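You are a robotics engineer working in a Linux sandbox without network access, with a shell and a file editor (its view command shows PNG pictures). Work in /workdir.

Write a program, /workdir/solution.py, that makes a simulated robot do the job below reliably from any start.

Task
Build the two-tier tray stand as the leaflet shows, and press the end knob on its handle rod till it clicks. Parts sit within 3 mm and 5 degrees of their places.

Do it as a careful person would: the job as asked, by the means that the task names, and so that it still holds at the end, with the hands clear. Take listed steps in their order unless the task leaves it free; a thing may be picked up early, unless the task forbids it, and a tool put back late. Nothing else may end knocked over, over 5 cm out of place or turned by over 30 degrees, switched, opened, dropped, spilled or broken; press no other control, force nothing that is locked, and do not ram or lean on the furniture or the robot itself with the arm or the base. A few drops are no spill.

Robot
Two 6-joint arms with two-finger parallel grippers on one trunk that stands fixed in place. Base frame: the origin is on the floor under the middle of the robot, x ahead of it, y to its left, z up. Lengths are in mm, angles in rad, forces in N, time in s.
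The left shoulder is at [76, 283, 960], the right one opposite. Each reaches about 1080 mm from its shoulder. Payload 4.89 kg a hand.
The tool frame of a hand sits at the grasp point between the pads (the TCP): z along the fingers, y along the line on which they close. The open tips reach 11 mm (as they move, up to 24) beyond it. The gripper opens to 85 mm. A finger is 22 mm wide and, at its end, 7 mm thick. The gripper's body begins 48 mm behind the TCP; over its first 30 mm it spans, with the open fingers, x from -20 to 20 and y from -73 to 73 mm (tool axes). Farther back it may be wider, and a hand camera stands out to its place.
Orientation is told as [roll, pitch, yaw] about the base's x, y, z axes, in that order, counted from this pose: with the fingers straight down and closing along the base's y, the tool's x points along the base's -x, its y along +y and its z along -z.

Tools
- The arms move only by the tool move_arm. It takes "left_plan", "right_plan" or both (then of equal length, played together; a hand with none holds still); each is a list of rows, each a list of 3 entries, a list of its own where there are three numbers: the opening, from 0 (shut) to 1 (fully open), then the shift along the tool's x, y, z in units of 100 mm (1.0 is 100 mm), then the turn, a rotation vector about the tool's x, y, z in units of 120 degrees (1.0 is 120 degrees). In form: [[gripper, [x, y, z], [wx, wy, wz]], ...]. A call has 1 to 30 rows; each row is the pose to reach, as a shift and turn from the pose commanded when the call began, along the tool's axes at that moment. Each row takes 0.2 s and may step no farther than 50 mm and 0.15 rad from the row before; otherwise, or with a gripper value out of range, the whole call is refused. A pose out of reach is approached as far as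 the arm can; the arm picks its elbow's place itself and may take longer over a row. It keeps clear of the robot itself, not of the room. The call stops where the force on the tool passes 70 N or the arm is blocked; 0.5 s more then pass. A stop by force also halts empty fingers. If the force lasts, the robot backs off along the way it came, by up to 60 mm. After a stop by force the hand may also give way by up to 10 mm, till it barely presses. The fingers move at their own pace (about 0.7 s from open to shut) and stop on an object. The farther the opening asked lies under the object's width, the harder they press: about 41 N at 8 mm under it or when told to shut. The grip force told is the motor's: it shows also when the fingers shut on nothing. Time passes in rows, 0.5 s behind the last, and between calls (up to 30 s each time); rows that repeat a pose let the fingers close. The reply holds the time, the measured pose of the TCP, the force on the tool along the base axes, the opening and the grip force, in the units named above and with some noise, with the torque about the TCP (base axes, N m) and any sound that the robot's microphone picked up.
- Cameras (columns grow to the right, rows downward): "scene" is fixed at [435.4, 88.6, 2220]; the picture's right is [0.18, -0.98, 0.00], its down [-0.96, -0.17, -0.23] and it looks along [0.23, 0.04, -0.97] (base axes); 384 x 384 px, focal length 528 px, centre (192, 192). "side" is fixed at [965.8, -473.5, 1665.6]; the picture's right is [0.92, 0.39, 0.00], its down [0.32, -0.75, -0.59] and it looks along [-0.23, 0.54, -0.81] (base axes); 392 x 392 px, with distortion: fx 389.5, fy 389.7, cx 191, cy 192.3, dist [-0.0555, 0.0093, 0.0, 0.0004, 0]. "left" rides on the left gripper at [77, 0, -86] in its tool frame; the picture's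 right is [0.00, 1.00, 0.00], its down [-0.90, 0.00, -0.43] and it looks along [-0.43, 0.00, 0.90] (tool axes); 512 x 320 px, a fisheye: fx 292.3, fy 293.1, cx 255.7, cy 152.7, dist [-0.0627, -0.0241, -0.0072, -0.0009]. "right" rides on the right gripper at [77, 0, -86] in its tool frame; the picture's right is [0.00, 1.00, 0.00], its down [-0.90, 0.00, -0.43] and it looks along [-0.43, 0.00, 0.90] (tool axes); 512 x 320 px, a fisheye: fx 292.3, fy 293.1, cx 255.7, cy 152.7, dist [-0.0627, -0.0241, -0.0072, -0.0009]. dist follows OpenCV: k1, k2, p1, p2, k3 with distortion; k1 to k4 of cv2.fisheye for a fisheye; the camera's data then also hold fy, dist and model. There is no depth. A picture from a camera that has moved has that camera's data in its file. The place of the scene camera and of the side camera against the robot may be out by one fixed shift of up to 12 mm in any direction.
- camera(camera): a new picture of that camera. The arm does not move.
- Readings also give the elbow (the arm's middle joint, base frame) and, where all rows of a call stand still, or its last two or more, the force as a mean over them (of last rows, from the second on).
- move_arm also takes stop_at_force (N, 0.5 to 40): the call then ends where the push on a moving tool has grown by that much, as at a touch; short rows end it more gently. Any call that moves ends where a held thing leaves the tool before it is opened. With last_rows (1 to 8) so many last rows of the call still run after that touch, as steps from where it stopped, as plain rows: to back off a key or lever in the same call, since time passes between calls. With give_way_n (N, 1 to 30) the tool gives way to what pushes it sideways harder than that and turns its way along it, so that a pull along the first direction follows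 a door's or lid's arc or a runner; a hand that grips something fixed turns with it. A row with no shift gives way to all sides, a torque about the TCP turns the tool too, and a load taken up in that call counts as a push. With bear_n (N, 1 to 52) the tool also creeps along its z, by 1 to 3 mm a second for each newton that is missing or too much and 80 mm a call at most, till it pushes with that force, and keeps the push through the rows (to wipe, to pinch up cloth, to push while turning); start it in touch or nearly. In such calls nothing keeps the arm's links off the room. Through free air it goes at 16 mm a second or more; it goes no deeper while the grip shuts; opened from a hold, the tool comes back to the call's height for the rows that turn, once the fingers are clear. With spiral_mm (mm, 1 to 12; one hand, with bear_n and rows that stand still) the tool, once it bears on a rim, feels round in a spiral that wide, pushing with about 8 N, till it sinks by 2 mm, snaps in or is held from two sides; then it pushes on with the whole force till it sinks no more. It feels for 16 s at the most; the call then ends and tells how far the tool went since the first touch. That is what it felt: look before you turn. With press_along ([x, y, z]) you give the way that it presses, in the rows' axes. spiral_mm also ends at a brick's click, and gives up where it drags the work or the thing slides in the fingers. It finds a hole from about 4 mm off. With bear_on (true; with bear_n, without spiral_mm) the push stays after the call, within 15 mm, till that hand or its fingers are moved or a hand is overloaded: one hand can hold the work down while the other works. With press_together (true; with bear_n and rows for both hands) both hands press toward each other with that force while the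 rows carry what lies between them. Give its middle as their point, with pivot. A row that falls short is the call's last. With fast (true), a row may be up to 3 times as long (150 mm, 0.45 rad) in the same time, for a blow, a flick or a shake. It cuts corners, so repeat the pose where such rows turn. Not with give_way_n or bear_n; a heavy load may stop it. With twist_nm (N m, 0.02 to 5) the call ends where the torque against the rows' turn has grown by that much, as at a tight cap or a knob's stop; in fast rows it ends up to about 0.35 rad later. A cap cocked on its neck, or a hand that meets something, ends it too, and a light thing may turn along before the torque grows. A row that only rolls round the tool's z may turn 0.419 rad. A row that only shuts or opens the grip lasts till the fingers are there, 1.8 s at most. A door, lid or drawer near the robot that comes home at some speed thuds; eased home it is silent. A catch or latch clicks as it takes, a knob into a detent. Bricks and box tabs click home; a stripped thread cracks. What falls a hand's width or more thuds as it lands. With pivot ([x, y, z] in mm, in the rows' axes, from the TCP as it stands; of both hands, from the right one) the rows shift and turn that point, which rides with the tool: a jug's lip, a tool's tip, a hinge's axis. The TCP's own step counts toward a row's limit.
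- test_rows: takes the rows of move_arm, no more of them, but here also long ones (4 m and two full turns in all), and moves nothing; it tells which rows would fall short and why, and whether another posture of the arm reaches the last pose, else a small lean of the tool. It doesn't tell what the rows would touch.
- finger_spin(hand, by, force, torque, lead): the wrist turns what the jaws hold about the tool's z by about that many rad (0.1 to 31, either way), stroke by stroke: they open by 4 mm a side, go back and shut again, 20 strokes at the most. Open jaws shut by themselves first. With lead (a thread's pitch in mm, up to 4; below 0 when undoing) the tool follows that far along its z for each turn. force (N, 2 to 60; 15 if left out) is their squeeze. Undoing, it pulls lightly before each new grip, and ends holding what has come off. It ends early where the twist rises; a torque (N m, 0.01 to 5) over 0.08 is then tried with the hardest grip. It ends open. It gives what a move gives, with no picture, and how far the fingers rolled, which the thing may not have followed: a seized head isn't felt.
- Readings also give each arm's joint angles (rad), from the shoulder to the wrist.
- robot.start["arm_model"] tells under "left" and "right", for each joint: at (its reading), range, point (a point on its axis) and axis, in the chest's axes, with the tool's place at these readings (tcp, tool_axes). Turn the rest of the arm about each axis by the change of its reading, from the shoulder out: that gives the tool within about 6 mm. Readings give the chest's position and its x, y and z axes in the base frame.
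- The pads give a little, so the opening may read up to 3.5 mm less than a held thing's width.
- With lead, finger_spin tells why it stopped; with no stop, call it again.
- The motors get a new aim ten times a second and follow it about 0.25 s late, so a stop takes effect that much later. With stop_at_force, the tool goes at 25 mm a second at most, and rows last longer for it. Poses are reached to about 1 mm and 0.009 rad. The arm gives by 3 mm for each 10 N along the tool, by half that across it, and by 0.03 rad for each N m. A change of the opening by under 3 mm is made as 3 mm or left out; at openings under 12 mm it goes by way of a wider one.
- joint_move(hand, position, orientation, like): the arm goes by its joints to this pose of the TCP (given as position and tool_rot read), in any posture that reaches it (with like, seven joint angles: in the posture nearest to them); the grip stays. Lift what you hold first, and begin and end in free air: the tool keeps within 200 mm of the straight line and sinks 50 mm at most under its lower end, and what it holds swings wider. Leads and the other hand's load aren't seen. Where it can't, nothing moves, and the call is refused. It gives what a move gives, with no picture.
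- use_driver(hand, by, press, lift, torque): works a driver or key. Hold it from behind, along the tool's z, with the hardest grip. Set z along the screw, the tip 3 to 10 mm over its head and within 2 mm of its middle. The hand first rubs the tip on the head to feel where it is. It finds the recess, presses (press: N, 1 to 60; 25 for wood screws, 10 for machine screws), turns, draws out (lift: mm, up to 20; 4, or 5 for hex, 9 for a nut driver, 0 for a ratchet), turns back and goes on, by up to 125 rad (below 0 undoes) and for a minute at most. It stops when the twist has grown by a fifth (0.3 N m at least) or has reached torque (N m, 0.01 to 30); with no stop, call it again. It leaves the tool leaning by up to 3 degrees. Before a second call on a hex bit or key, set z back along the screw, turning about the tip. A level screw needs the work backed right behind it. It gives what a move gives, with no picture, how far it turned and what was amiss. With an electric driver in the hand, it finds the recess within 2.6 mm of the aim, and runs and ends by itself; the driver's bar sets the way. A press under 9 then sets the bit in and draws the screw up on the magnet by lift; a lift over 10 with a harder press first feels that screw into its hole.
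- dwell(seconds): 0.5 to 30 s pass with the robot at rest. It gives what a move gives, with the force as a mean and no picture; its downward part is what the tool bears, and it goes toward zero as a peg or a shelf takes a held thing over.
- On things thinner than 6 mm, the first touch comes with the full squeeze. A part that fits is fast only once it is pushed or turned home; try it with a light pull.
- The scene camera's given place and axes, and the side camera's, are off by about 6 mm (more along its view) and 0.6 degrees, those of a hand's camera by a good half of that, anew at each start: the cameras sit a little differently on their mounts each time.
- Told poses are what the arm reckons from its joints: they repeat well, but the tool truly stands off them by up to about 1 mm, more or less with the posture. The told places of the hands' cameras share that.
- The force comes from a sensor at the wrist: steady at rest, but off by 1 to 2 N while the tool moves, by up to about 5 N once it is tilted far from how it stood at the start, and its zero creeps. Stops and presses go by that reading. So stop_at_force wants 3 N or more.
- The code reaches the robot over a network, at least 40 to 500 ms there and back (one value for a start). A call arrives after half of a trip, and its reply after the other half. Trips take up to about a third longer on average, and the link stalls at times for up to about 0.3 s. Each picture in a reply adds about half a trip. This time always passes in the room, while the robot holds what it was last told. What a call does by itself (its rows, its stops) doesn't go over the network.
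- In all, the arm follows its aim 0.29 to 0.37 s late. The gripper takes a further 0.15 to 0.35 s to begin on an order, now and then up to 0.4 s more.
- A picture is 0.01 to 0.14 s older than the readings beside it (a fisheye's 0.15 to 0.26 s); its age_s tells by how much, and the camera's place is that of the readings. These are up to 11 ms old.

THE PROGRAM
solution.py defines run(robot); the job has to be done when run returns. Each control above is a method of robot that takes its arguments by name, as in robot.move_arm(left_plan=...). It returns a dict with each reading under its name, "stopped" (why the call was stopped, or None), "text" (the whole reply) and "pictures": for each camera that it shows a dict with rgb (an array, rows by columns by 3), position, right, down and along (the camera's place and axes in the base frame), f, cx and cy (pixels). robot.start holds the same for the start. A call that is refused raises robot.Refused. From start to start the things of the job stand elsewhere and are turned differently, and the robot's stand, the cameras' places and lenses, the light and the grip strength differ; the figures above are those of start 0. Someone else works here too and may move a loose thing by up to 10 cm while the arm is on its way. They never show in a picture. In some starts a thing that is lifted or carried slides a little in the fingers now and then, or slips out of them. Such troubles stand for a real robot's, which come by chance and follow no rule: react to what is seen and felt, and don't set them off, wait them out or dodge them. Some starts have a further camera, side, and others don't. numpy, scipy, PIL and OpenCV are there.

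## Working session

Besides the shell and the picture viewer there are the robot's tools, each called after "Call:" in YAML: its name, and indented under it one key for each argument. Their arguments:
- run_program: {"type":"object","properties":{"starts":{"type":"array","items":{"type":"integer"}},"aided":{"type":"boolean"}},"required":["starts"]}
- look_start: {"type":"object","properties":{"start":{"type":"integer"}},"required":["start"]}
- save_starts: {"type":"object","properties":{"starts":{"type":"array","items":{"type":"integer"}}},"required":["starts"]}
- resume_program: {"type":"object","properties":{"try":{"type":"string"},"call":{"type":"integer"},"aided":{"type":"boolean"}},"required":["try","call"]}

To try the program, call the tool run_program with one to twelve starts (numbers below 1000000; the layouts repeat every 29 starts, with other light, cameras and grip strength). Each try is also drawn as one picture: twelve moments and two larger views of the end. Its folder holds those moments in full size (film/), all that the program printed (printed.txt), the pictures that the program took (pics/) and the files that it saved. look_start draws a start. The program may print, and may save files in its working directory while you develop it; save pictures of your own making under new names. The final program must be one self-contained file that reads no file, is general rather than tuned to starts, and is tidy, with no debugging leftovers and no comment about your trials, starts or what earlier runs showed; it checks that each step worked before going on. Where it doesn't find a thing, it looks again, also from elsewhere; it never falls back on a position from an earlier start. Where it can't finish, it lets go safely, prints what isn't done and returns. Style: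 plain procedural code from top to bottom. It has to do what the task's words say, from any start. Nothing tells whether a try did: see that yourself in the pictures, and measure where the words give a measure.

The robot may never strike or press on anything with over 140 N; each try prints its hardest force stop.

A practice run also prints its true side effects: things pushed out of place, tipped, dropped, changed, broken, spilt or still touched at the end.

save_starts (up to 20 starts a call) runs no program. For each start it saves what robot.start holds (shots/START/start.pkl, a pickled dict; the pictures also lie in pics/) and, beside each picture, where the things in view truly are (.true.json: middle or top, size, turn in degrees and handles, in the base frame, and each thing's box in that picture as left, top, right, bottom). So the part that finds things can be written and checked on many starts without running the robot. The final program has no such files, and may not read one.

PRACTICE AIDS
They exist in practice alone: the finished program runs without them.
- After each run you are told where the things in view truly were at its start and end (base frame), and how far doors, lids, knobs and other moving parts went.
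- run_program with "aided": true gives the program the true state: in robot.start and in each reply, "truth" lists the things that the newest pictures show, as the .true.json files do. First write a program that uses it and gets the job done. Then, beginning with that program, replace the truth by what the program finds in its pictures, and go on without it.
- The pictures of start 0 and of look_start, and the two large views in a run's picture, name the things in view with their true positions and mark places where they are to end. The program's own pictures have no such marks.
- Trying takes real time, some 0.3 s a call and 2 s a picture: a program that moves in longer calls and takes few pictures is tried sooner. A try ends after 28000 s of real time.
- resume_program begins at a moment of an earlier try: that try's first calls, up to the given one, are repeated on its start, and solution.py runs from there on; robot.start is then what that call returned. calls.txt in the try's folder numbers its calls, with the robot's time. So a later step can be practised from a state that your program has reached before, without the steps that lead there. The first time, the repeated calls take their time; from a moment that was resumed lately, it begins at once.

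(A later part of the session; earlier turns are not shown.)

Call:
run_program:
  starts: [1,2,3,4,5,6]
  aided: true

```text
start 1: the program ran to its end; ended at 316 s after 178 calls; force stops 0; side effects: ts rod is still touched; picture: runs/011_start1/film.png
truly, at the start (base frame, mm): wide pine tray middle [831.0, 17.0, 758.0], turned -78.0 degrees; narrow pine tray middle [802.0, 345.0, 758.0], turned 48.0 degrees; pine upright middle [773.0, -302.0, 761.0], turned -171.0 degrees; pine upright middle [787.0, -391.0, 761.0], turned -171.0 degrees; handle rod middle [675.0, -61.0, 764.0], turned 176.0 degrees; end knob middle [798.0, -180.0, 751.0], turned -80.0 degrees; batten rest middle [786.0, -345.0, 748.0], turned -81.0 degrees; rod rest middle [675.0, -54.0, 752.0], turned -94.0 degrees
truly, at the end (base frame, mm): wide pine tray middle [839.0, 69.0, 758.0], turned -90.0 degrees; narrow pine tray middle [839.0, 70.0, 883.0], turned 90.0 degrees; pine upright middle [840.0, 200.0, 855.0], turned -90.0 degrees; pine upright middle [839.0, -62.0, 855.0], turned -90.0 degrees; handle rod middle [837.0, 369.0, 997.0], turned 38.0 degrees; end knob middle [798.0, -180.0, 751.0], turned -80.0 degrees; batten rest middle [786.0, -346.0, 748.0], turned -81.0 degrees
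^^^^^^^^^^^
  File "solution.py", line 621, in move
    raise Trouble(f"the {hand} hand stopped on its way: {stopped}")
<run_path>.Trouble: the left hand stopped on its way: stopped in row 25 (left hand): the arm was blocked (forearm on something outside); the commanded pose is now the measured one

start 2: the program ran to its end; ended at 313 s after 152 calls; force stops 0; side effects: none; picture: runs/011_start2/film.png
truly, at the start (base frame, mm): wide pine tray middle [852.0, 57.0, 758.0], turned -89.0 degrees; narrow pine tray middle [908.0, 395.0, 758.0], turned 1.0 degrees; pine upright middle [813.0, -236.0, 761.0], turned 174.0 degrees; pine upright middle [805.0, -325.0, 761.0], turned 174.0 degrees; handle rod middle [684.0, 75.0, 764.0], turned -169.0 degrees; end knob middle [775.0, -138.0, 751.0], turned -28.0 degrees; batten rest middle [815.0, -281.0, 748.0], turned -96.0 degrees; rod rest middle [682.0, 81.0, 752.0], turned -79.0 degrees
truly, at the end (base frame, mm): wide pine tray middle [852.0, 57.0, 758.0], turned -89.0 degrees; narrow pine tray middle [908.0, 395.0, 758.0], turned 1.0 degrees; pine upright middle [882.0, 252.0, 745.0], turned -42.0 degrees; pine upright middle [849.0, 187.0, 855.0], turned -89.0 degrees; handle rod middle [684.0, 75.0, 764.0], turned -169.0 degrees; end knob middle [775.0, -138.0, 751.0], turned -28.0 degrees; batten rest middle [816.0, -277.0, 748.0], turned -96.0 degrees

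start 3: the program ran to its end; ended at 337 s after 179 calls; force stops 0; side effects: ts rod is still touched; picture: runs/011_start3/film.png
truly, at the start (base frame, mm): wide pine tray middle [818.0, 78.0, 758.0], turned -92.0 degrees; narrow pine tray middle [853.0, 515.0, 758.0], turned 45.0 degrees; pine upright middle [797.0, -175.0, 761.0], turned 164.0 degrees; pine upright middle [772.0, -262.0, 761.0], turned 164.0 degrees; handle rod middle [673.0, 191.0, 764.0], turned -171.0 degrees; end knob middle [832.0, -369.0, 751.0], turned -97.0 degrees; rod rest middle [671.0, 197.0, 752.0], turned -81.0 degrees; batten rest middle [791.0, -220.0, 748.0], turned -106.0 degrees
truly, at the end (base frame, mm): wide pine tray middle [817.0, 78.0, 758.0], turned -92.0 degrees; narrow pine tray middle [817.0, 78.0, 883.0], turned 88.0 degrees; pine upright middle [812.0, -52.0, 855.0], turned -92.0 degrees; pine upright middle [823.0, 209.0, 855.0], turned -93.0 degrees; handle rod middle [828.0, 355.0, 946.0], turned -2.0 degrees; end knob middle [832.0, -369.0, 751.0], turned -97.0 degrees; rod rest middle [671.0, 197.0, 752.0], turned -81.0 degrees
k(hand)], held_part(hand, 1.5, 0.02)))
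                    ~~~~~~~^^^^^^^^^^^^^^^^^^^^^^^^^^^^^^^^^^^^^^^^^^^^^^^^^^^^^^^^^^^^^^^^^^^^^^
  File "solution.py", line 1083, in measure
    raise Trouble("the parts are not where they should be")
<run_path>.Trouble: the parts are not where they should be

start 4: the program ran to its end; ended at 636 s after 350 calls; force stops 0; side effects: none; picture: runs/011_start4/film.png
truly, at the start (base frame, mm): wide pine tray middle [895.0, 229.0, 758.0], turned -101.0 degrees; narrow pine tray middle [789.0, 570.0, 758.0], turned -113.0 degrees; pine upright middle [695.0, -70.0, 761.0], turned -176.0 degrees; pine upright middle [702.0, -160.0, 761.0], turned -176.0 degrees; handle rod middle [652.0, 203.0, 764.0], turned -171.0 degrees; end knob middle [723.0, 217.0, 751.0], turned -19.0 degrees; batten rest middle [705.0, -114.0, 748.0], turned -86.0 degrees; rod rest middle [651.0, 209.0, 752.0], turned -81.0 degrees
truly, at the end (base frame, mm): wide pine tray middle [848.0, 106.0, 758.0], turned -91.0 degrees; narrow pine tray middle [848.0, 106.0, 883.0], turned -91.0 degrees; pine upright middle [845.0, -25.0, 855.0], turned -91.0 degrees; pine upright middle [851.0, 237.0, 855.0], turned -91.0 degrees; handle rod middle [848.0, 110.0, 945.0], turned -1.0 degrees; end knob middle [845.0, -44.0, 945.0], turned -1.0 degrees; rod rest middle [651.0, 209.0, 752.0], turned -81.0 degrees

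start 5: the program ran to its end; ended at 635 s after 305 calls; force stops 0; side effects: none; picture: runs/011_start5/film.png
truly, at the start (base frame, mm): wide pine tray middle [880.0, 144.0, 758.0], turned -90.0 degrees; narrow pine tray middle [887.0, 438.0, 758.0], turned -25.0 degrees; pine upright middle [731.0, -140.0, 761.0], turned -151.0 degrees; pine upright middle [775.0, -219.0, 761.0], turned -151.0 degrees; handle rod middle [666.0, 180.0, 764.0], turned -180.0 degrees; end knob middle [912.0, -49.0, 751.0], turned 131.0 degrees; batten rest middle [759.0, -177.0, 748.0], turned -61.0 degrees; rod rest middle [666.0, 186.0, 752.0], turned -90.0 degrees
truly, at the end (base frame, mm): wide pine tray middle [832.0, 97.0, 758.0], turned -92.0 degrees; narrow pine tray middle [832.0, 96.0, 883.0], turned 89.0 degrees; pine upright middle [836.0, 227.0, 855.0], turned -92.0 degrees; pine upright middle [829.0, -34.0, 855.0], turned -91.0 degrees; handle rod middle [832.0, 101.0, 945.0], turned 178.0 degrees; end knob middle [828.0, -53.0, 945.0], turned -2.0 degrees; rod rest middle [666.0, 186.0, 752.0], turned -90.0 degrees

start 6: the program ran to its end; ended at 557 s after 331 calls; force stops 0; side effects: none; picture: runs/011_start6/film.png
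truly, at the start (base frame, mm): wide pine tray middle [842.0, 31.0, 758.0], turned 97.0 degrees; narrow pine tray middle [829.0, 396.0, 758.0], turned -108.0 degrees; pine upright middle [786.0, -218.0, 761.0], turned 162.0 degrees; pine upright middle [758.0, -304.0, 761.0], turned 162.0 degrees; handle rod middle [678.0, 86.0, 764.0], turned 177.0 degrees; end knob middle [635.0, -131.0, 751.0], turned 10.0 degrees; batten rest middle [778.0, -263.0, 748.0], turned -108.0 degrees; rod rest middle [677.0, 92.0, 752.0], turned -93.0 degrees
truly, at the end (base frame, mm): wide pine tray middle [837.0, 72.0, 758.0], turned 90.0 degrees; narrow pine tray middle [836.0, 72.0, 883.0], turned -90.0 degrees; pine upright middle [836.0, -59.0, 855.0], turned -90.0 degrees; pine upright middle [837.0, 203.0, 855.0], turned -90.0 degrees; handle rod middle [836.0, 77.0, 945.0], turned 180.0 degrees; end knob middle [836.0, -77.0, 945.0], turned 180.0 degrees; batten rest middle [778.0, -263.0, 748.0], turned -108.0 degrees
```

```bash
cd /workdir; for d in runs/011_*; do echo "== $d"; grep -E "TROUBLE|!|seated|clicked|threaded|knob on|Trouble:|Error|done|mount" $d/log.txt | cut -c1-210; done
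```

```text
== runs/011_start1
16/f7 mount left [2.72, -4.0, -3.0] [-0.0016, -0.0031, -0.0041] 0.91 [832.54, 18.03, 733.84] [0.0, 0.0, 0.22]
32/f15 mount right [-2.97, -0.48, 5.27] [-0.0048, -0.0022, -0.0038] 0.97 [831.24, 15.82, 739.72] [0.0, -0.0, 0.21]
50/f23   ! move_arm stopped in row 3 (left hand): the force on the tool changed by as much as was asked; the commanded pose now lies on the row's line, as far along as the tool got (stopped in row 3 (left hand)
91/f37 seated left upright [0.47, 1.06, -0.12] [-0.0016, -0.001, 0.0005]
131/f52 seated right upright [0.04, 0.1, 0.54] [0.0004, -0.002, 0.0039]
166/f66 seated narrow [-1.18, 0.74, 0.44] [-0.0001, 0.0098, -0.002]
178/f73   ! move_arm stopped in row 25 (left hand): the arm was blocked (forearm on something outside); the commanded pose is now the measured one (the left forearm leant on something, up to 54 N stops so far: 
178/f73 TROUBLE rod the left hand stopped on its way: stopped in row 25 (left hand): the arm was blocked (forearm on something outside); the commanded pose is now the measured one
<run_path>.Trouble: the left hand stopped on its way: stopped in row 25 (left hand): the arm was blocked (forearm on something outside); the commanded pose is now the measured one
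178/f73 done 315.80 real 262.32 cpu 35.53
== runs/011_start2
16/f7 mount left [1.95, -3.1, -1.66] [0.0002, 0.0049, -0.0086] 0.92 [851.87, 58.11, 739.63] [0.0, -0.0, 0.0224]
32/f15 mount right [-0.14, 1.57, 0.98] [-0.0043, 0.0042, 0.0038] 0.95 [851.3, 56.16, 740.77] [0.0, -0.0, 0.0219]
56/f24   ! move_arm stopped in row 16 (left hand): the held thing left the tool; the commanded pose is now the measured one (stopped in row 16 (left hand): the held thing left the tool; the commanded pose is no
56/f24 TROUBLE left upright the left hand stopped on its way: stopped in row 16 (left hand): the held thing left the tool; the commanded pose is now the measured one
121/f39 seated left upright [0.22, 0.6, -0.16] [-0.0022, 0.0008, -0.0012]
122/f43 TROUBLE right upright the right hand cannot get at the part
144/f45 TROUBLE right upright the right hand cannot get at the part
152/f45 done 313.20 real 229.38 cpu 26.35
== runs/011_start3
16/f7 mount left [-1.18, 0.07, -1.61] [0.0004, -0.0006, -0.0017] 0.96 [817.19, 78.45, 738.76] [0.0, 0.0, -0.0425]
32/f15 mount right [-1.07, 0.68, -3.3] [-0.0008, 0.0116, -0.0017] 0.97 [817.43, 78.69, 739.68] [0.0, 0.0, -0.0403]
72/f30 seated left upright [0.48, 0.75, 0.26] [0.0025, 0.0001, -0.0016]
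115/f45 seated right upright [0.14, -0.01, 0.58] [0.0015, 0.0004, -0.0015]
150/f59 seated narrow [0.7, -0.46, 1.44] [0.0006, -0.0145, 0.0007]
179/f71 TROUBLE rod the parts are not where they should be
<run_path>.Trouble: the parts are not where they should be
179/f71 done 336.90 real 277.07 cpu 35.87
== runs/011_start4
16/f7 mount left [-0.89, 0.57, -0.5] [-0.0041, -0.0064, 0.0007] 0.98 [893.74, 228.06, 739.68] [0.0, 0.0, -0.2]
32/f15 mount right [-1.94, 1.42, -1.44] [-0.002, -0.0026, 0.004] 0.92 [894.94, 229.23, 740.42] [0.0, -0.0, -0.2]
89/f33 seated left upright [0.29, 0.57, 0.51] [0.0009, 0.0022, -0.0012]
142/f51 seated right upright [0.24, -0.21, 0.64] [0.0009, -0.0007, -0.0008]
182/f65 seated narrow [-0.11, -0.21, 1.36] [0.0005, -0.0125, -0.0003]
211/f78 threaded left 13.16 [-1.01, -8.16, 201.64]
234/f84 threaded right 12.98 [-3.47, -7.52, 202.31]
241/f86 seated rod [-0.23, 0.34, 0.17] [0.0002, 0.0012, -0.0002]
268/f95 knob on [0.4, -0.3, 0.0] [0.04, 0.08, -7.44]
275/f95   ! move_arm None (heard: snap)
281/f95 clicked False
284/f95   ! move_arm stopped in row 4 (right hand): the held thing left the tool; the commanded pose is now the measured one (stopped in row 4 (right hand): the held thing left the tool; the commanded pose is n
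284/f95 TROUBLE knob the right hand stopped on its way: stopped in row 4 (right hand): the held thing left the tool; the commanded pose is now the measured one
342/f118 TROUBLE knob no knob is to be seen
350/f118 done 635.50 real 467.69 cpu 48.17
== runs/011_start5
16/f7 mount left [-0.93, 4.04, -2.39] [0.0003, 0.0054, -0.0042] 0.97 [880.31, 144.13, 739.1] [0.0, 0.0, 0.0082]
32/f14 mount right [1.46, 2.7, 0.44] [0.0036, -0.0003, 0.0027] 0.89 [879.12, 144.4, 740.0] [0.0, -0.0, 0.0084]
93/f33 seated left upright [0.45, 0.71, 0.45] [-0.002, -0.0003, 0.0001]
132/f48 seated right upright [0.26, -0.13, 0.52] [0.0017, -0.0017, -0.0026]
174/f64 seated narrow [0.47, -0.25, 1.57] [-0.0004, -0.0146, 0.002]
207/f77 threaded left 12.64 [-1.8, -7.64, 202.5]
222/f81 threaded right 13.03 [-0.11, -7.16, 201.98]
229/f83 seated rod [-1.13, -0.37, 0.25] [-0.0032, 0.0045, -0.0021]
255/f92 knob on [0.2, -0.9, 0.2] [-0.53, -0.29, -8.31]
262/f92   ! move_arm None (heard: snap)
271/f92 clicked False
274/f92   ! move_arm stopped in row 4 (right hand): the held thing left the tool; the commanded pose is now the measured one (stopped in row 4 (right hand): the held thing left the tool; the commanded pose is n
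274/f92 TROUBLE knob the right hand stopped on its way: stopped in row 4 (right hand): the held thing left the tool; the commanded pose is now the measured one
297/f96 TROUBLE knob no knob is to be seen
305/f96 done 634.30 real 463.24 cpu 43.58
== runs/011_start6
16/f7 mount left [-1.97, -0.54, -3.4] [-0.0021, -0.001, 0.0054] 0.97 [841.49, 30.84, 739.17] [0.0, 0.0, 0.12]
32/f15 mount right [2.78, -0.18, -1.73] [-0.0079, 0.0032, -0.0034] 0.97 [842.89, 31.16, 741.05] [0.0, 0.0, 0.13]
95/f40 seated left upright [0.53, 0.66, 0.48] [0.0018, 0.0022, 0.0001]
137/f55 seated right upright [0.25, -0.18, 0.65] [-0.0013, 0.0003, -0.0036]
177/f71 seated narrow [0.12, 0.14, 0.63] [-0.0013, -0.0055, 0.0022]
212/f84 threaded left 13.29 [-2.51, -8.3, 201.95]
229/f88 threaded right 10.35 [-1.81, -4.16, 202.92]
236/f90 seated rod [-1.13, 0.12, 0.65] [-0.0034, 0.0061, -0.0017]
261/f99 knob on [0.4, 0.7, -0.5] [0.02, -0.32, -7.45]
267/f99   ! move_arm None (heard: snap)
275/f99 clicked False
278/f99   ! move_arm stopped in row 4 (right hand): the held thing left the tool; the commanded pose is now the measured one (stopped in row 4 (right hand): the held thing left the tool; the commanded pose is n
278/f99 TROUBLE knob the right hand stopped on its way: stopped in row 4 (right hand): the held thing left the tool; the commanded pose is now the measured one
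323/f112 TROUBLE knob no knob is to be seen
331/f112 done 556.60 real 435.56 cpu 48.51
```

```bash
cd /workdir && grep -A26 "stage backed" runs/011_start4/log.txt | cut -c1-200; echo; grep -A14 "stage backed" runs/011_start5/log.txt | cut -c1-200; echo; tail -32 runs/011_start1/log.txt | head -14| cut -c1-330; echo; grep -B8 -A3 "TROUBLE rod" runs/011_start3/log.txt | cut -c1-250; echo; grep -B12 -A22 "TROUBLE left upright" runs/011_start2/log.txt | cut -c1-200
```

```text
266/f95 === stage backed t 477.20
267/f95   push right 31.66 went [0.5, 31.3, 0.4] [-3.6, 1.7, 0.9] None
268/f95 knob on [0.4, -0.3, 0.0] [0.04, 0.08, -7.44]
269/f95 press 1 [-0.54, -0.08, -10.94] [0.9, -1.9, 2.0] [-1.0, 0.9, 1.9] [845.4, 292.1, 953.8]
270/f95 press 2 [-0.61, -0.02, -10.73] [1.1, -4.0, 0.8] [-0.5, 3.4, 1.4] [845.6, 291.8, 953.8]
271/f95 press 3 [-0.42, -0.09, -11.02] [0.7, -6.8, 0.6] [-0.7, 6.0, 1.4] [845.3, 291.9, 953.8]
272/f95 press 4 [0.08, -0.19, -10.52] [0.4, -9.5, 0.6] [-0.7, 8.6, 1.8] [845.5, 291.6, 953.9]
273/f95 press 5 [0.55, -0.16, -10.5] [1.0, -12.9, 0.5] [-0.7, 12.1, 2.0] [845.7, 291.3, 953.9]
274/f95 press 6 [0.63, -0.18, -10.78] [0.6, -15.6, 0.4] [-0.5, 14.1, 1.6] [845.4, 291.5, 953.9]
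275/f95   ! move_arm None (heard: snap)
275/f95 press 7 [0.44, -0.04, -10.9] [0.6, -16.3, 0.6] [-1.0, 15.7, 1.4] [845.4, 290.4, 953.8]
276/f95 press 8 [0.91, 0.1, -10.98] [0.5, -20.5, 0.4] [-1.1, 19.6, 1.6] [845.7, 290.3, 953.9]
277/f95 press 9 [1.08, 0.08, -11.07] [0.7, -22.2, 0.2] [-1.3, 21.5, 1.3] [846.0, 290.4, 954.1]
278/f95 press 10 [1.29, 0.01, -10.85] [0.5, -26.1, 0.1] [-1.8, 25.3, 1.6] [845.8, 290.1, 954.2]
279/f95 press 11 [1.68, 0.06, -10.93] [0.7, -28.0, 0.0] [-1.6, 27.1, 1.7] [845.8, 290.2, 954.3]
280/f95 press 12 [0.44, -0.09, -19.6] [1.4, -37.3, 1.3] [-0.8, 34.8, 1.3] [845.8, 291.0, 953.9]
281/f95 unloaded [1.0, -20.2, 2.1] [-1.7, 22.0, 1.1]
281/f95 clicked False
284/f95   ! move_arm stopped in row 4 (right hand): the held thing left the tool; the commanded pose is now the measured one (stopped in row 4 (right hand): the held thing left the tool; the commanded
284/f95 TROUBLE knob the right hand stopped on its way: stopped in row 4 (right hand): the held thing left the tool; the commanded pose is now the measured one
284/f95 === stage trouble t 504.50
293/f95 === stage fetch knob t 523.60
307/f96   candidate knob [978.18, -38.21, 751.4] 0.59 0.13 37.79
307/f97   candidate knob [667.42, 112.45, 751.58] 0.59 0.48 96.46
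307/f98   candidate knob [638.09, 304.34, 751.46] 0.56 0.40 67.42
307/f99   candidate knob [775.87, -174.46, 751.47] 0.50 0.28 106.09
307/f99   grasp right 0.00 ([667.42, 104.0, 768.22] [-0.0, 0.63, -0.78] [0.0, 0.78, 0.63])

253/f92 === stage backed t 535.50
254/f92   push right 32.29 went [-0.3, 32.8, -0.4] [-0.7, -2.0, 1.0] None
255/f92 knob on [0.2, -0.9, 0.2] [-0.53, -0.29, -8.31]
256/f92 press 1 [-0.1, -0.22, -10.69] [0.2, -4.3, 0.2] [0.7, 1.3, 0.3] [832.0, 290.4, 953.7]
257/f92 press 2 [-0.3, -0.12, -10.49] [0.2, -6.1, 0.1] [0.9, 3.8, 0.4] [831.7, 290.1, 953.8]
258/f92 press 3 [0.26, -0.17, -10.57] [-0.2, -8.8, -0.2] [1.1, 6.5, 0.3] [832.0, 290.0, 953.9]
259/f92 press 4 [0.67, -0.24, -10.44] [-0.4, -10.9, -0.5] [0.2, 8.8, 0.2] [832.3, 289.9, 953.8]
260/f92 press 5 [0.63, -0.16, -10.42] [-0.2, -13.6, 0.0] [0.2, 11.6, 0.1] [832.1, 289.7, 953.9]
261/f92 press 6 [0.96, -0.09, -10.41] [0.1, -15.5, 0.0] [0.6, 13.8, -0.2] [832.1, 289.5, 953.9]
262/f92   ! move_arm None (heard: snap)
262/f92 press 7 [0.71, -0.01, -11.11] [-0.3, -18.1, 0.0] [0.0, 16.5, 0.2] [832.4, 289.3, 954.2]
263/f92 press 8 [0.77, -0.05, -10.79] [-0.5, -20.4, -0.3] [0.1, 19.2, 0.6] [832.2, 288.9, 954.2]
264/f92 press 9 [1.29, -0.16, -11.04] [-0.4, -23.5, -0.2] [-0.1, 22.1, 1.2] [832.1, 288.6, 954.2]
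265/f92 press 10 [1.06, 0.16, -11.84] [0.0, -23.2, -0.1] [1.0, 21.5, 1.0] [832.5, 287.4, 954.2]
266/f92 press 11 [1.49, 0.12, -12.03] [-0.2, -25.2, -0.5] [0.8, 23.5, 0.5] [832.7, 287.1, 954.5]

166/f66 seated narrow [-1.18, 0.74, 0.44] [-0.0001, 0.0098, -0.002]
166/f66 === stage fetch rod t 283.50
168/f67   candidate rod [674.89, -57.8, 755.53] 0.61 0.89 610.07
168/f68   candidate rod [669.85, -130.8, 753.02] 0.49 0.68 540.65
168/f69   candidate rod [680.34, 11.05, 755.56] 0.45 0.58 672.34
168/f70   candidate rod [825.78, 289.14, 763.1] 0.45 0.38 623.46
168/f70   grasp left 0.25 ([682.95, 87.0, 768.15] [0.25, -0.02, -0.97] [0.08, 1.0, 0.0])
170/f71   again rod [676.46, -62.68, 754.41] 0.91 155.00
172/f72   again rod [677.21, -63.1, 754.75] 0.91 117.74
172/f73   again rod [677.02, -63.32, 753.65] 0.92 273.04
176/f73 gripped rod 25.60 [-0.4, 0.7, 1.1] [0.44, 0.05, -0.7]
178/f73   ! move_arm stopped in row 25 (left hand): the arm was blocked (forearm on something outside); the commanded pose is now the measured one (the left forearm leant on something, up to 54 N stops so far: 1 stopped in row 25 (left hand): the arm was blocked (forearm on something outside); the commanded pose is now the measu
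178/f73 TROUBLE rod the left hand stopped on its way: stopped in row 25 (left hand): the arm was blocked (forearm on something outside); the commanded pose is now the measured one
178/f73 === stage trouble t 315.80

173/f68   measured [817.64, 78.02, 739.26] -3.65 ((0.78 909.72) (0.85 428.05))
173/f69     parts wide:(0.79 18 [-0.0014, 0.0014, -0.0001]) left upright:(0.66 177 [-0.02, 0.78, 0.01]) right upright:(0.90 72 [-0.03, -0.21, -0.0]) narrow:(0.85 643 [0.18, -0.34, 0.02])
173/f69   in hand left rod change [-0.69, -0.48, -0.32] [0.001, 0.0009, -0.0008] 0.86 428.52
173/f69   line up [0.65, 0.86, 0.63] [-0.0001, 0.0008, -0.0012]
175/f69   settled [-0.15, 0.16, -0.17] [-0.0001, 0.0008, -0.0012]
176/f69   push left 21 went [-0.9, -21.0, -0.1] [0.6, 0.7, -1.0] None
179/f70   measured [817.14, 77.91, 739.7] -3.55 ((0.63 359.56) (0.86 238.36))
179/f71   measured [816.97, 78.1, 739.8] -3.53 ((0.62 359.58) (0.86 238.38))
179/f71 TROUBLE rod the parts are not where they should be
179/f71 === stage trouble t 336.90
179/f71 Traceback (most recent call last):
  File "solution.py", line 1496, in run

33/f18   candidate upright [736.31, -319.36, 762.55] 0.55 0.46 548.31
33/f19   candidate upright [745.3, -229.9, 761.63] 0.53 0.50 573.78
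33/f19   grasp right 0.00 ([772.71, -232.72, 776.08] [0.0, 0.0, -1.0] [-1.0, 0.1, -0.0])
35/f20   again upright [812.4, -236.37, 763.33] 0.88 238.75
37/f21   again upright [812.95, -236.45, 762.86] 0.90 181.60
37/f22   again upright [812.76, -236.41, 762.99] 0.91 420.30
41/f22 gripped upright 46.00 [-0.4, -0.1, 0.5] [0.36, 0.27, -0.4]
45/f23   in hand right upright change [-0.31, 0.18, 0.43] [-0.0082, -0.0011, -0.0041] 0.73 104.74
48/f24   in hand right upright change [-0.18, -0.74, 1.55] [0.0194, 0.0001, 0.008] 0.84 131.52
51/f24 handover 10.10 [3.3, -1.2, -1.9] [-2.4, 0.4, -2.1]
55/f24 === stage insert left upright t 121.50
56/f24   ! move_arm stopped in row 16 (left hand): the held thing left the tool; the commanded pose is now the measured one (stopped in row 16 (left hand): the held thing left the tool; the commanded 
56/f24 TROUBLE left upright the left hand stopped on its way: stopped in row 16 (left hand): the held thing left the tool; the commanded pose is now the measured one
56/f24 === stage trouble t 125.50
65/f24 === stage fetch left upright t 144.30
79/f25   candidate upright [804.16, -326.19, 762.16] 0.76 0.75 553.64
79/f26   candidate upright [881.41, 253.17, 748.51] 0.67 0.80 594.12
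79/f27   candidate upright [736.23, -319.4, 762.67] 0.55 0.46 549.58
79/f28   candidate upright [812.95, 250.22, 748.97] 0.46 0.41 749.08
79/f28   grasp right 0.00 ([763.86, -322.26, 776.27] [-0.0, 0.0, -1.0] [-1.0, 0.1, 0.0])
81/f29   again upright [803.77, -325.78, 763.13] 0.87 238.67
83/f30   again upright [804.32, -326.02, 762.72] 0.88 180.84
83/f31   again upright [804.11, -325.91, 762.86] 0.89 419.47
87/f31 gripped upright 46.00 [-0.6, -0.1, 3.5] [0.49, 1.2, -1.13]
91/f32   in hand right upright change [-1.2, 0.95, 0.64] [-0.0038, 0.0094, -0.0061] 0.75 108.96
94/f33   in hand right upright change [0.5, -1.08, 1.16] [0.0135, -0.0086, 0.0107] 0.85 126.49
97/f33 handover 10.10 [1.9, -0.8, -1.7] [-1.6, 1.3, -2.0]
101/f33 === stage insert left upright t 213.70
105/f34   measured [851.64, 56.96, 741.04] 2.08 ((0.95 375.01) (0.84 246.90))
105/f35     parts wide:(0.95 376 [0.0004, 0.0009, 0.0021])
105/f35   in hand left upright change [2.37, -0.31, -0.11] [-0.0027, -0.0156, -0.0074] 0.84 246.89
105/f35   line up [0.42, 1.76, -3.71] [0.0062, 0.0146, -0.0092]
109/f35   settled [0.46, 0.33, -0.5] [-0.0021, -0.0006, -0.0006]
112/f36   measured [851.64, 57.12, 740.75] 2.14 ((0.95 367.19) (0.83 248.53))
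112/f37     parts wide:(0.95 367 [0.0, 0.0002, 0.0014])
```

View /workdir/runs/011_start1/film.png

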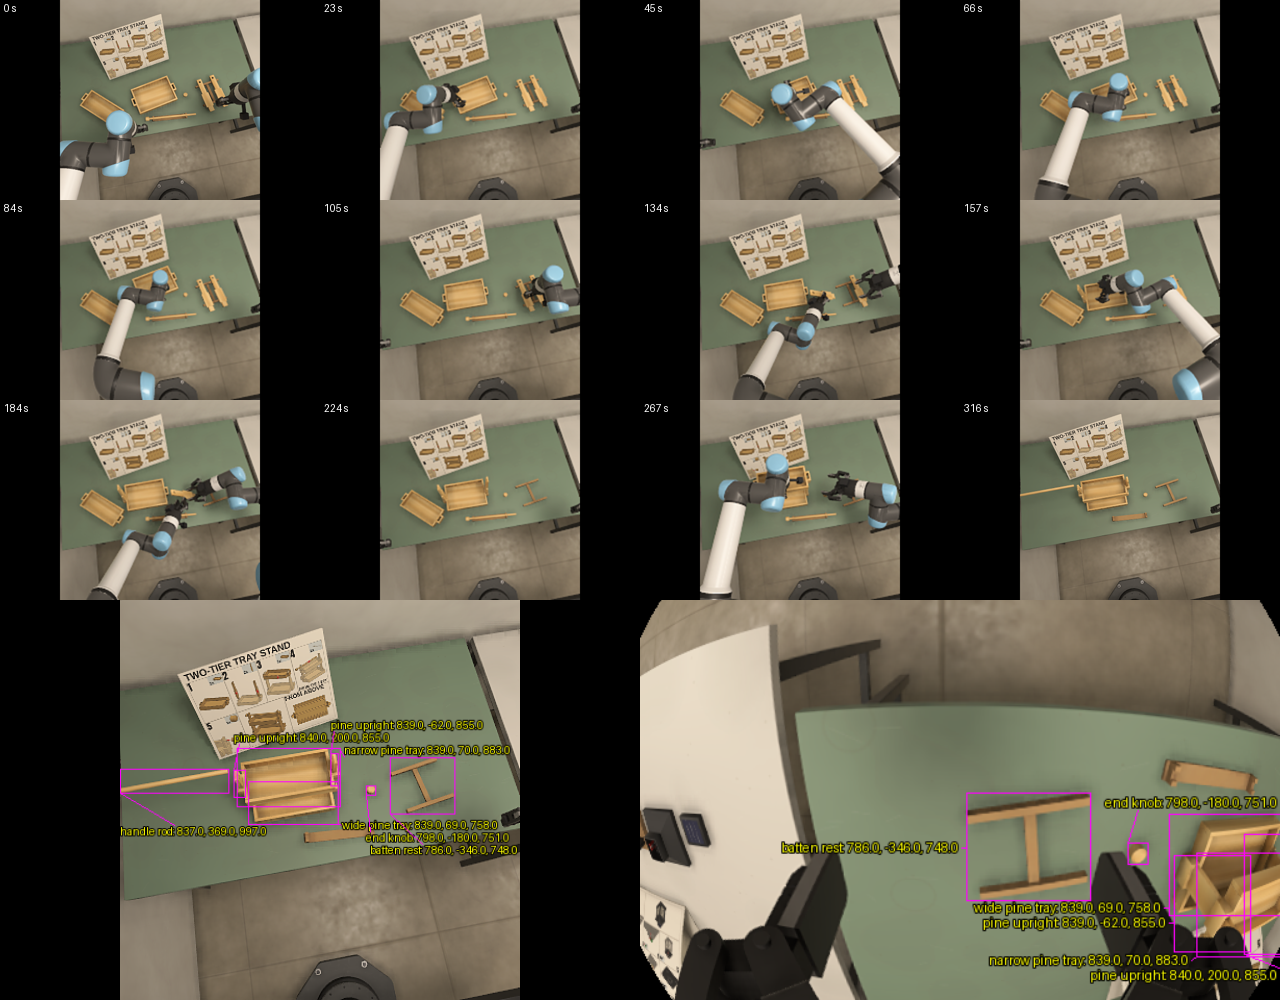

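View /workdir/runs/011_start2/film.png

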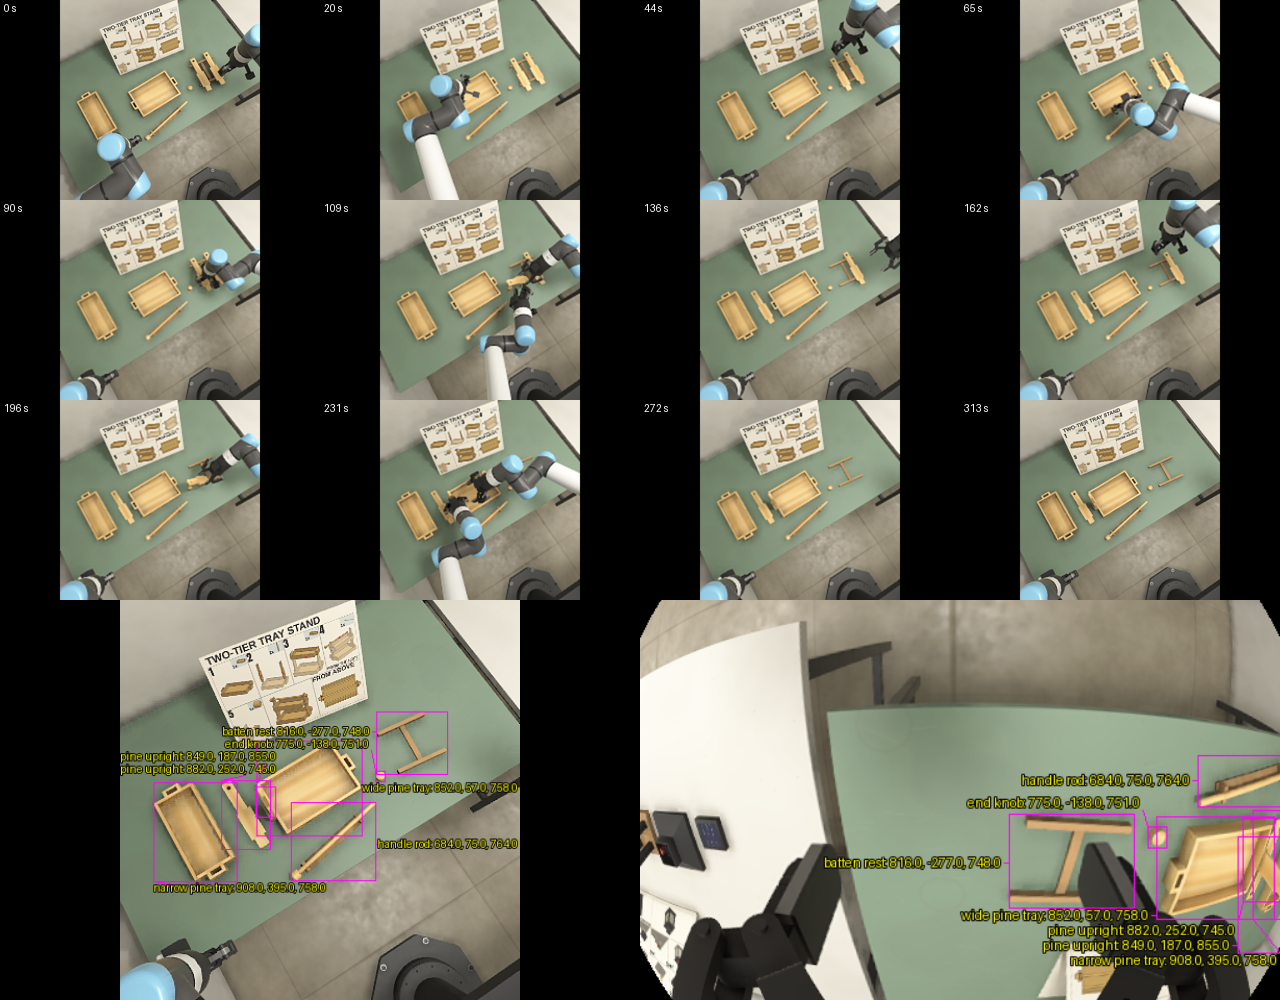

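```bash
cd /workdir && wc -l src/*.py && cat src/p1_base.py
```

```text
   64 src/dev.py
  192 src/p1_base.py
  316 src/p2_vision.py
  184 src/p3_motion.py
  745 src/p4_job.py
 1501 total
"""Build the two-tier tray stand and press the end knob on its handle rod.

Lengths are in mm, angles in rad, poses are 4 x 4 matrices in the base frame.
The stand's frame lies under the middle of the wide tray: x across it, y along it, z up.
"""
import cv2
import numpy as np
from scipy.ndimage import gaussian_filter1d, maximum_filter1d
from scipy.spatial import cKDTree
from scipy.spatial.transform import Rotation

# ---------------------------------------------------------------- the kit

TRAY_HEIGHT, TRAY_WALL, TRAY_FLOOR, TRAY_END = 36.0, 9.0, 6.0, 125.0
TRAY_SIDE = {"wide": 85.0, "narrow": 60.0}
SLOT = 130.5                                   # from a tray's middle to the middle of a slot
FOOT, SHOULDER, HOLE, TOP = 32.0, 121.0, 202.0, 221.0   # along an upright, from its lower end
SHAFT, ROD = 285.0, 309.0                      # along the rod, from its tip
KNOB = 23.0
X, Y, Z = np.eye(3)
RANDOM = np.random.default_rng(0)


# ---------------------------------------------------------------- poses

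def pose(place=(0, 0, 0), axes=np.eye(3)):
    T = np.eye(4)
    T[:3, :3], T[:3, 3] = axes, place
    return T


def shift(x=0.0, y=0.0, z=0.0):
    return pose((x, y, z))


def turn(vector):
    return pose(axes=Rotation.from_rotvec(np.asarray(vector, float)).as_matrix())


def turn_of(T):
    return Rotation.from_matrix(T[:3, :3]).as_rotvec()


def inverse(T):
    return pose(-T[:3, :3].T @ T[:3, 3], T[:3, :3].T)


def at(T, points=(0, 0, 0)):
    return np.asarray(points, float) @ T[:3, :3].T + T[:3, 3]


def unit(v):
    v = np.asarray(v, float)
    return v / (np.linalg.norm(v, axis=-1, keepdims=True) + 1e-12)


def heading(v):
    return np.arctan2(v[1], v[0])


def wrap(angle, period=2 * np.pi):
    return (angle + period / 2) % period - period / 2


def swing(a, b):
    """The shortest turn that takes direction a to direction b."""
    axis = np.cross(a, b)
    return turn(unit(axis) * np.arctan2(np.linalg.norm(axis), np.dot(a, b)))


def moved(T, step, pivot):
    """T shifted by step[:3] and turned by step[3:] about a pivot, all in base axes."""
    return pose(pivot + step[:3]) @ turn(step[3:]) @ pose(-pivot) @ T


# ---------------------------------------------------------------- models of the parts

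def line_points(a, b, normal_a, normal_b):
    """Points on an edge: place, tangent and the normals of the two faces that meet there."""
    a, b = np.array(a, float), np.array(b, float)
    count = max(2, int(np.linalg.norm(b - a) / 2.5))
    places = a + np.linspace(1.5, np.linalg.norm(b - a) - 1.5, count)[:, None] * unit(b - a)
    return np.hstack([places, np.tile(np.r_[unit(b - a), normal_a, normal_b], (count, 1))])


def prism_edges(outline, low, high, facing=(-1, 1), hollow=False):
    """Edges of an anticlockwise outline drawn out along z."""
    corners = np.array([(x, y, 0) for x, y in outline], float)
    normals = np.cross(unit(np.roll(corners, -1, 0) - corners), Z) * (-1 if hollow else 1)
    edges = []
    for a, b, n, before in zip(corners, np.roll(corners, -1, 0), normals, np.roll(normals, 1, 0)):
        edges.append(line_points(a + low * Z, b + low * Z, n, facing[0] * Z))
        edges.append(line_points(a + high * Z, b + high * Z, n, facing[1] * Z))
        edges.append(line_points(a + low * Z, a + high * Z, n, before))
    return edges


def ring_points(centre, radius, normal_a, normal_b):
    """Points on a circle about z; the normals are given as (outward, along z)."""
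    angles = np.arange(24) * np.pi / 12
    out = np.c_[np.cos(angles), np.sin(angles), 0 * angles]
    normals = [unit(n[0] * out + n[1] * Z) for n in (normal_a, normal_b)]
    return np.hstack([centre + radius * out, np.cross(Z, out)] + normals)


def rectangle(x, y, middle=0.0):
    return [(x, middle - y), (x, middle + y), (-x, middle + y), (-x, middle - y)]


def tray_model(side):
    half = [(side, -TRAY_END), (side, TRAY_END), (25, TRAY_END), (25, 143.5), (-25, 143.5), (-25, TRAY_END)]
    edges = prism_edges(half + [(-x, -y) for x, y in half], 0, TRAY_HEIGHT)
    inner, end = side - TRAY_WALL, TRAY_END - TRAY_WALL
    edges += prism_edges(rectangle(inner, end), TRAY_FLOOR, TRAY_HEIGHT, (1, 1), hollow=True)[1::3]
    boxes = [((-side, -TRAY_END, 0), (side, TRAY_END, TRAY_FLOOR))]
    for s in (-1, 1):
        rims = prism_edges(rectangle(15.5, 5.5, s * SLOT), 0, TRAY_HEIGHT, hollow=True)
        edges += rims[0::3] + rims[1::3]
        boxes += [((s * inner, -TRAY_END, 0), (s * side, TRAY_END, TRAY_HEIGHT)),
                  ((-side, s * end, 0), (side, s * TRAY_END, TRAY_HEIGHT)),
                  ((-25, s * TRAY_END, 0), (25, s * 143.5, TRAY_HEIGHT))]
    return dict(edges=edges, boxes=boxes, barrels=[], middle=np.array([0, 0, TRAY_HEIGHT / 2]))


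def upright_model():
    half = [(15, 2), (15, FOOT), (23, FOOT), (23, SHOULDER), (15, SHOULDER), (15, TOP - 2)]
    edges = prism_edges(half + [(-x, y) for x, y in half[::-1]], -5, 5)
    edges += [ring_points(np.array([0, HOLE, 5 * s]), 6.4, (-1, 0), (0, s)) for s in (-1, 1)]
    stood_up = np.kron(np.eye(4), turn(X * np.pi / 2)[:3, :3].T)
    ends = prism_edges(rectangle(13, 3), 0, TOP)
    return dict(edges=[e @ stood_up for e in edges] + ends[0::3] + ends[1::3], barrels=[], middle=TOP / 2 * Z,
                boxes=[((-15, -5, 2), (15, 5, TOP - 2)), ((-23, -5, FOOT), (23, 5, SHOULDER))])


def turned_model(profile):
    """A part turned about z, from its profile of (height, radius)."""
    steps = np.diff(np.array(profile, float), axis=0)
    normals = [(0, -1)] + [(dz, -dr) for dz, dr in steps] + [(0, 1)]
    edges = [ring_points(z * Z, r, normals[i], normals[i + 1]) for i, (z, r) in enumerate(profile)]
    barrels = [(a[0], b[0], a[1]) for a, b in zip(profile, profile[1:]) if a[1] == b[1]]
    return dict(edges=edges, barrels=barrels, middle=profile[-1][0] / 2 * Z,
                boxes=[((-r, -r, low), (r, r, high)) for low, high, r in barrels])


MODELS = {
    "wide": tray_model(TRAY_SIDE["wide"]),
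    "narrow": tray_model(TRAY_SIDE["narrow"]),
    "upright": upright_model(),
    "rod": turned_model([(0, 4.0), (2, 5.85), (SHAFT, 5.85), (SHAFT, 13), (ROD - 4, 13), (ROD, 9)]),
    "knob": turned_model([(0, 6.5), (3, 13), (KNOB - 4, 13), (KNOB, 9)]),
}

SEATS = {
    "wide": np.eye(4),
    "left upright": shift(0, SLOT, TRAY_HEIGHT - FOOT),
    "right upright": shift(0, -SLOT, TRAY_HEIGHT - FOOT),
    "narrow": shift(z=TRAY_HEIGHT - FOOT + SHOULDER),
    "rod": shift(0, SLOT + 5 - SHAFT, TRAY_HEIGHT - FOOT + HOLE) @ swing(Z, Y),
    "knob": shift(0, -SLOT - 6, TRAY_HEIGHT - FOOT + HOLE) @ swing(Z, -Y),
}


def kind_of(name):
    return name.split()[-1]


def stand_model(names):
    """The trays and uprights among these parts as one body, each at its seat."""
    edges, boxes = [], []
    for name in names:
        model, place = MODELS[kind_of(name)], at(SEATS[name])
        if not model["barrels"]:
            edges += [e + np.r_[place, np.zeros(9)] for e in model["edges"]]
            boxes += [np.array(box) + place for box in model["boxes"]]
    return dict(edges=edges, boxes=boxes, barrels=[], middle=MODELS["wide"]["middle"])


def finger_reach(opening):
    """How far the finger tips reach beyond the TCP."""
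    return np.sqrt(57.0 ** 2 - (opening / 2 - 5) ** 2) - 33.0


def hand_boxes(opening):
    """The gripper and its wrist in the tool frame."""
    half, tip = opening / 2, finger_reach(opening)
    boxes = [((-20, -half - 31, -78), (20, half + 31, -48)), ((-39, -45, -170), (39, 45, -70)),
             ((-50, -50, -290), (50, 50, -170))]
    for s in (-1, 1):
        boxes += [((-11, s * half, tip - 38), (11, s * (half + 8), tip)),
                  ((-14, s * half, tip - 52), (14, s * (half + 17), tip - 22)),
                  ((-20, s * half, -60), (20, s * (half + 31), tip - 42))]
    return boxes
```

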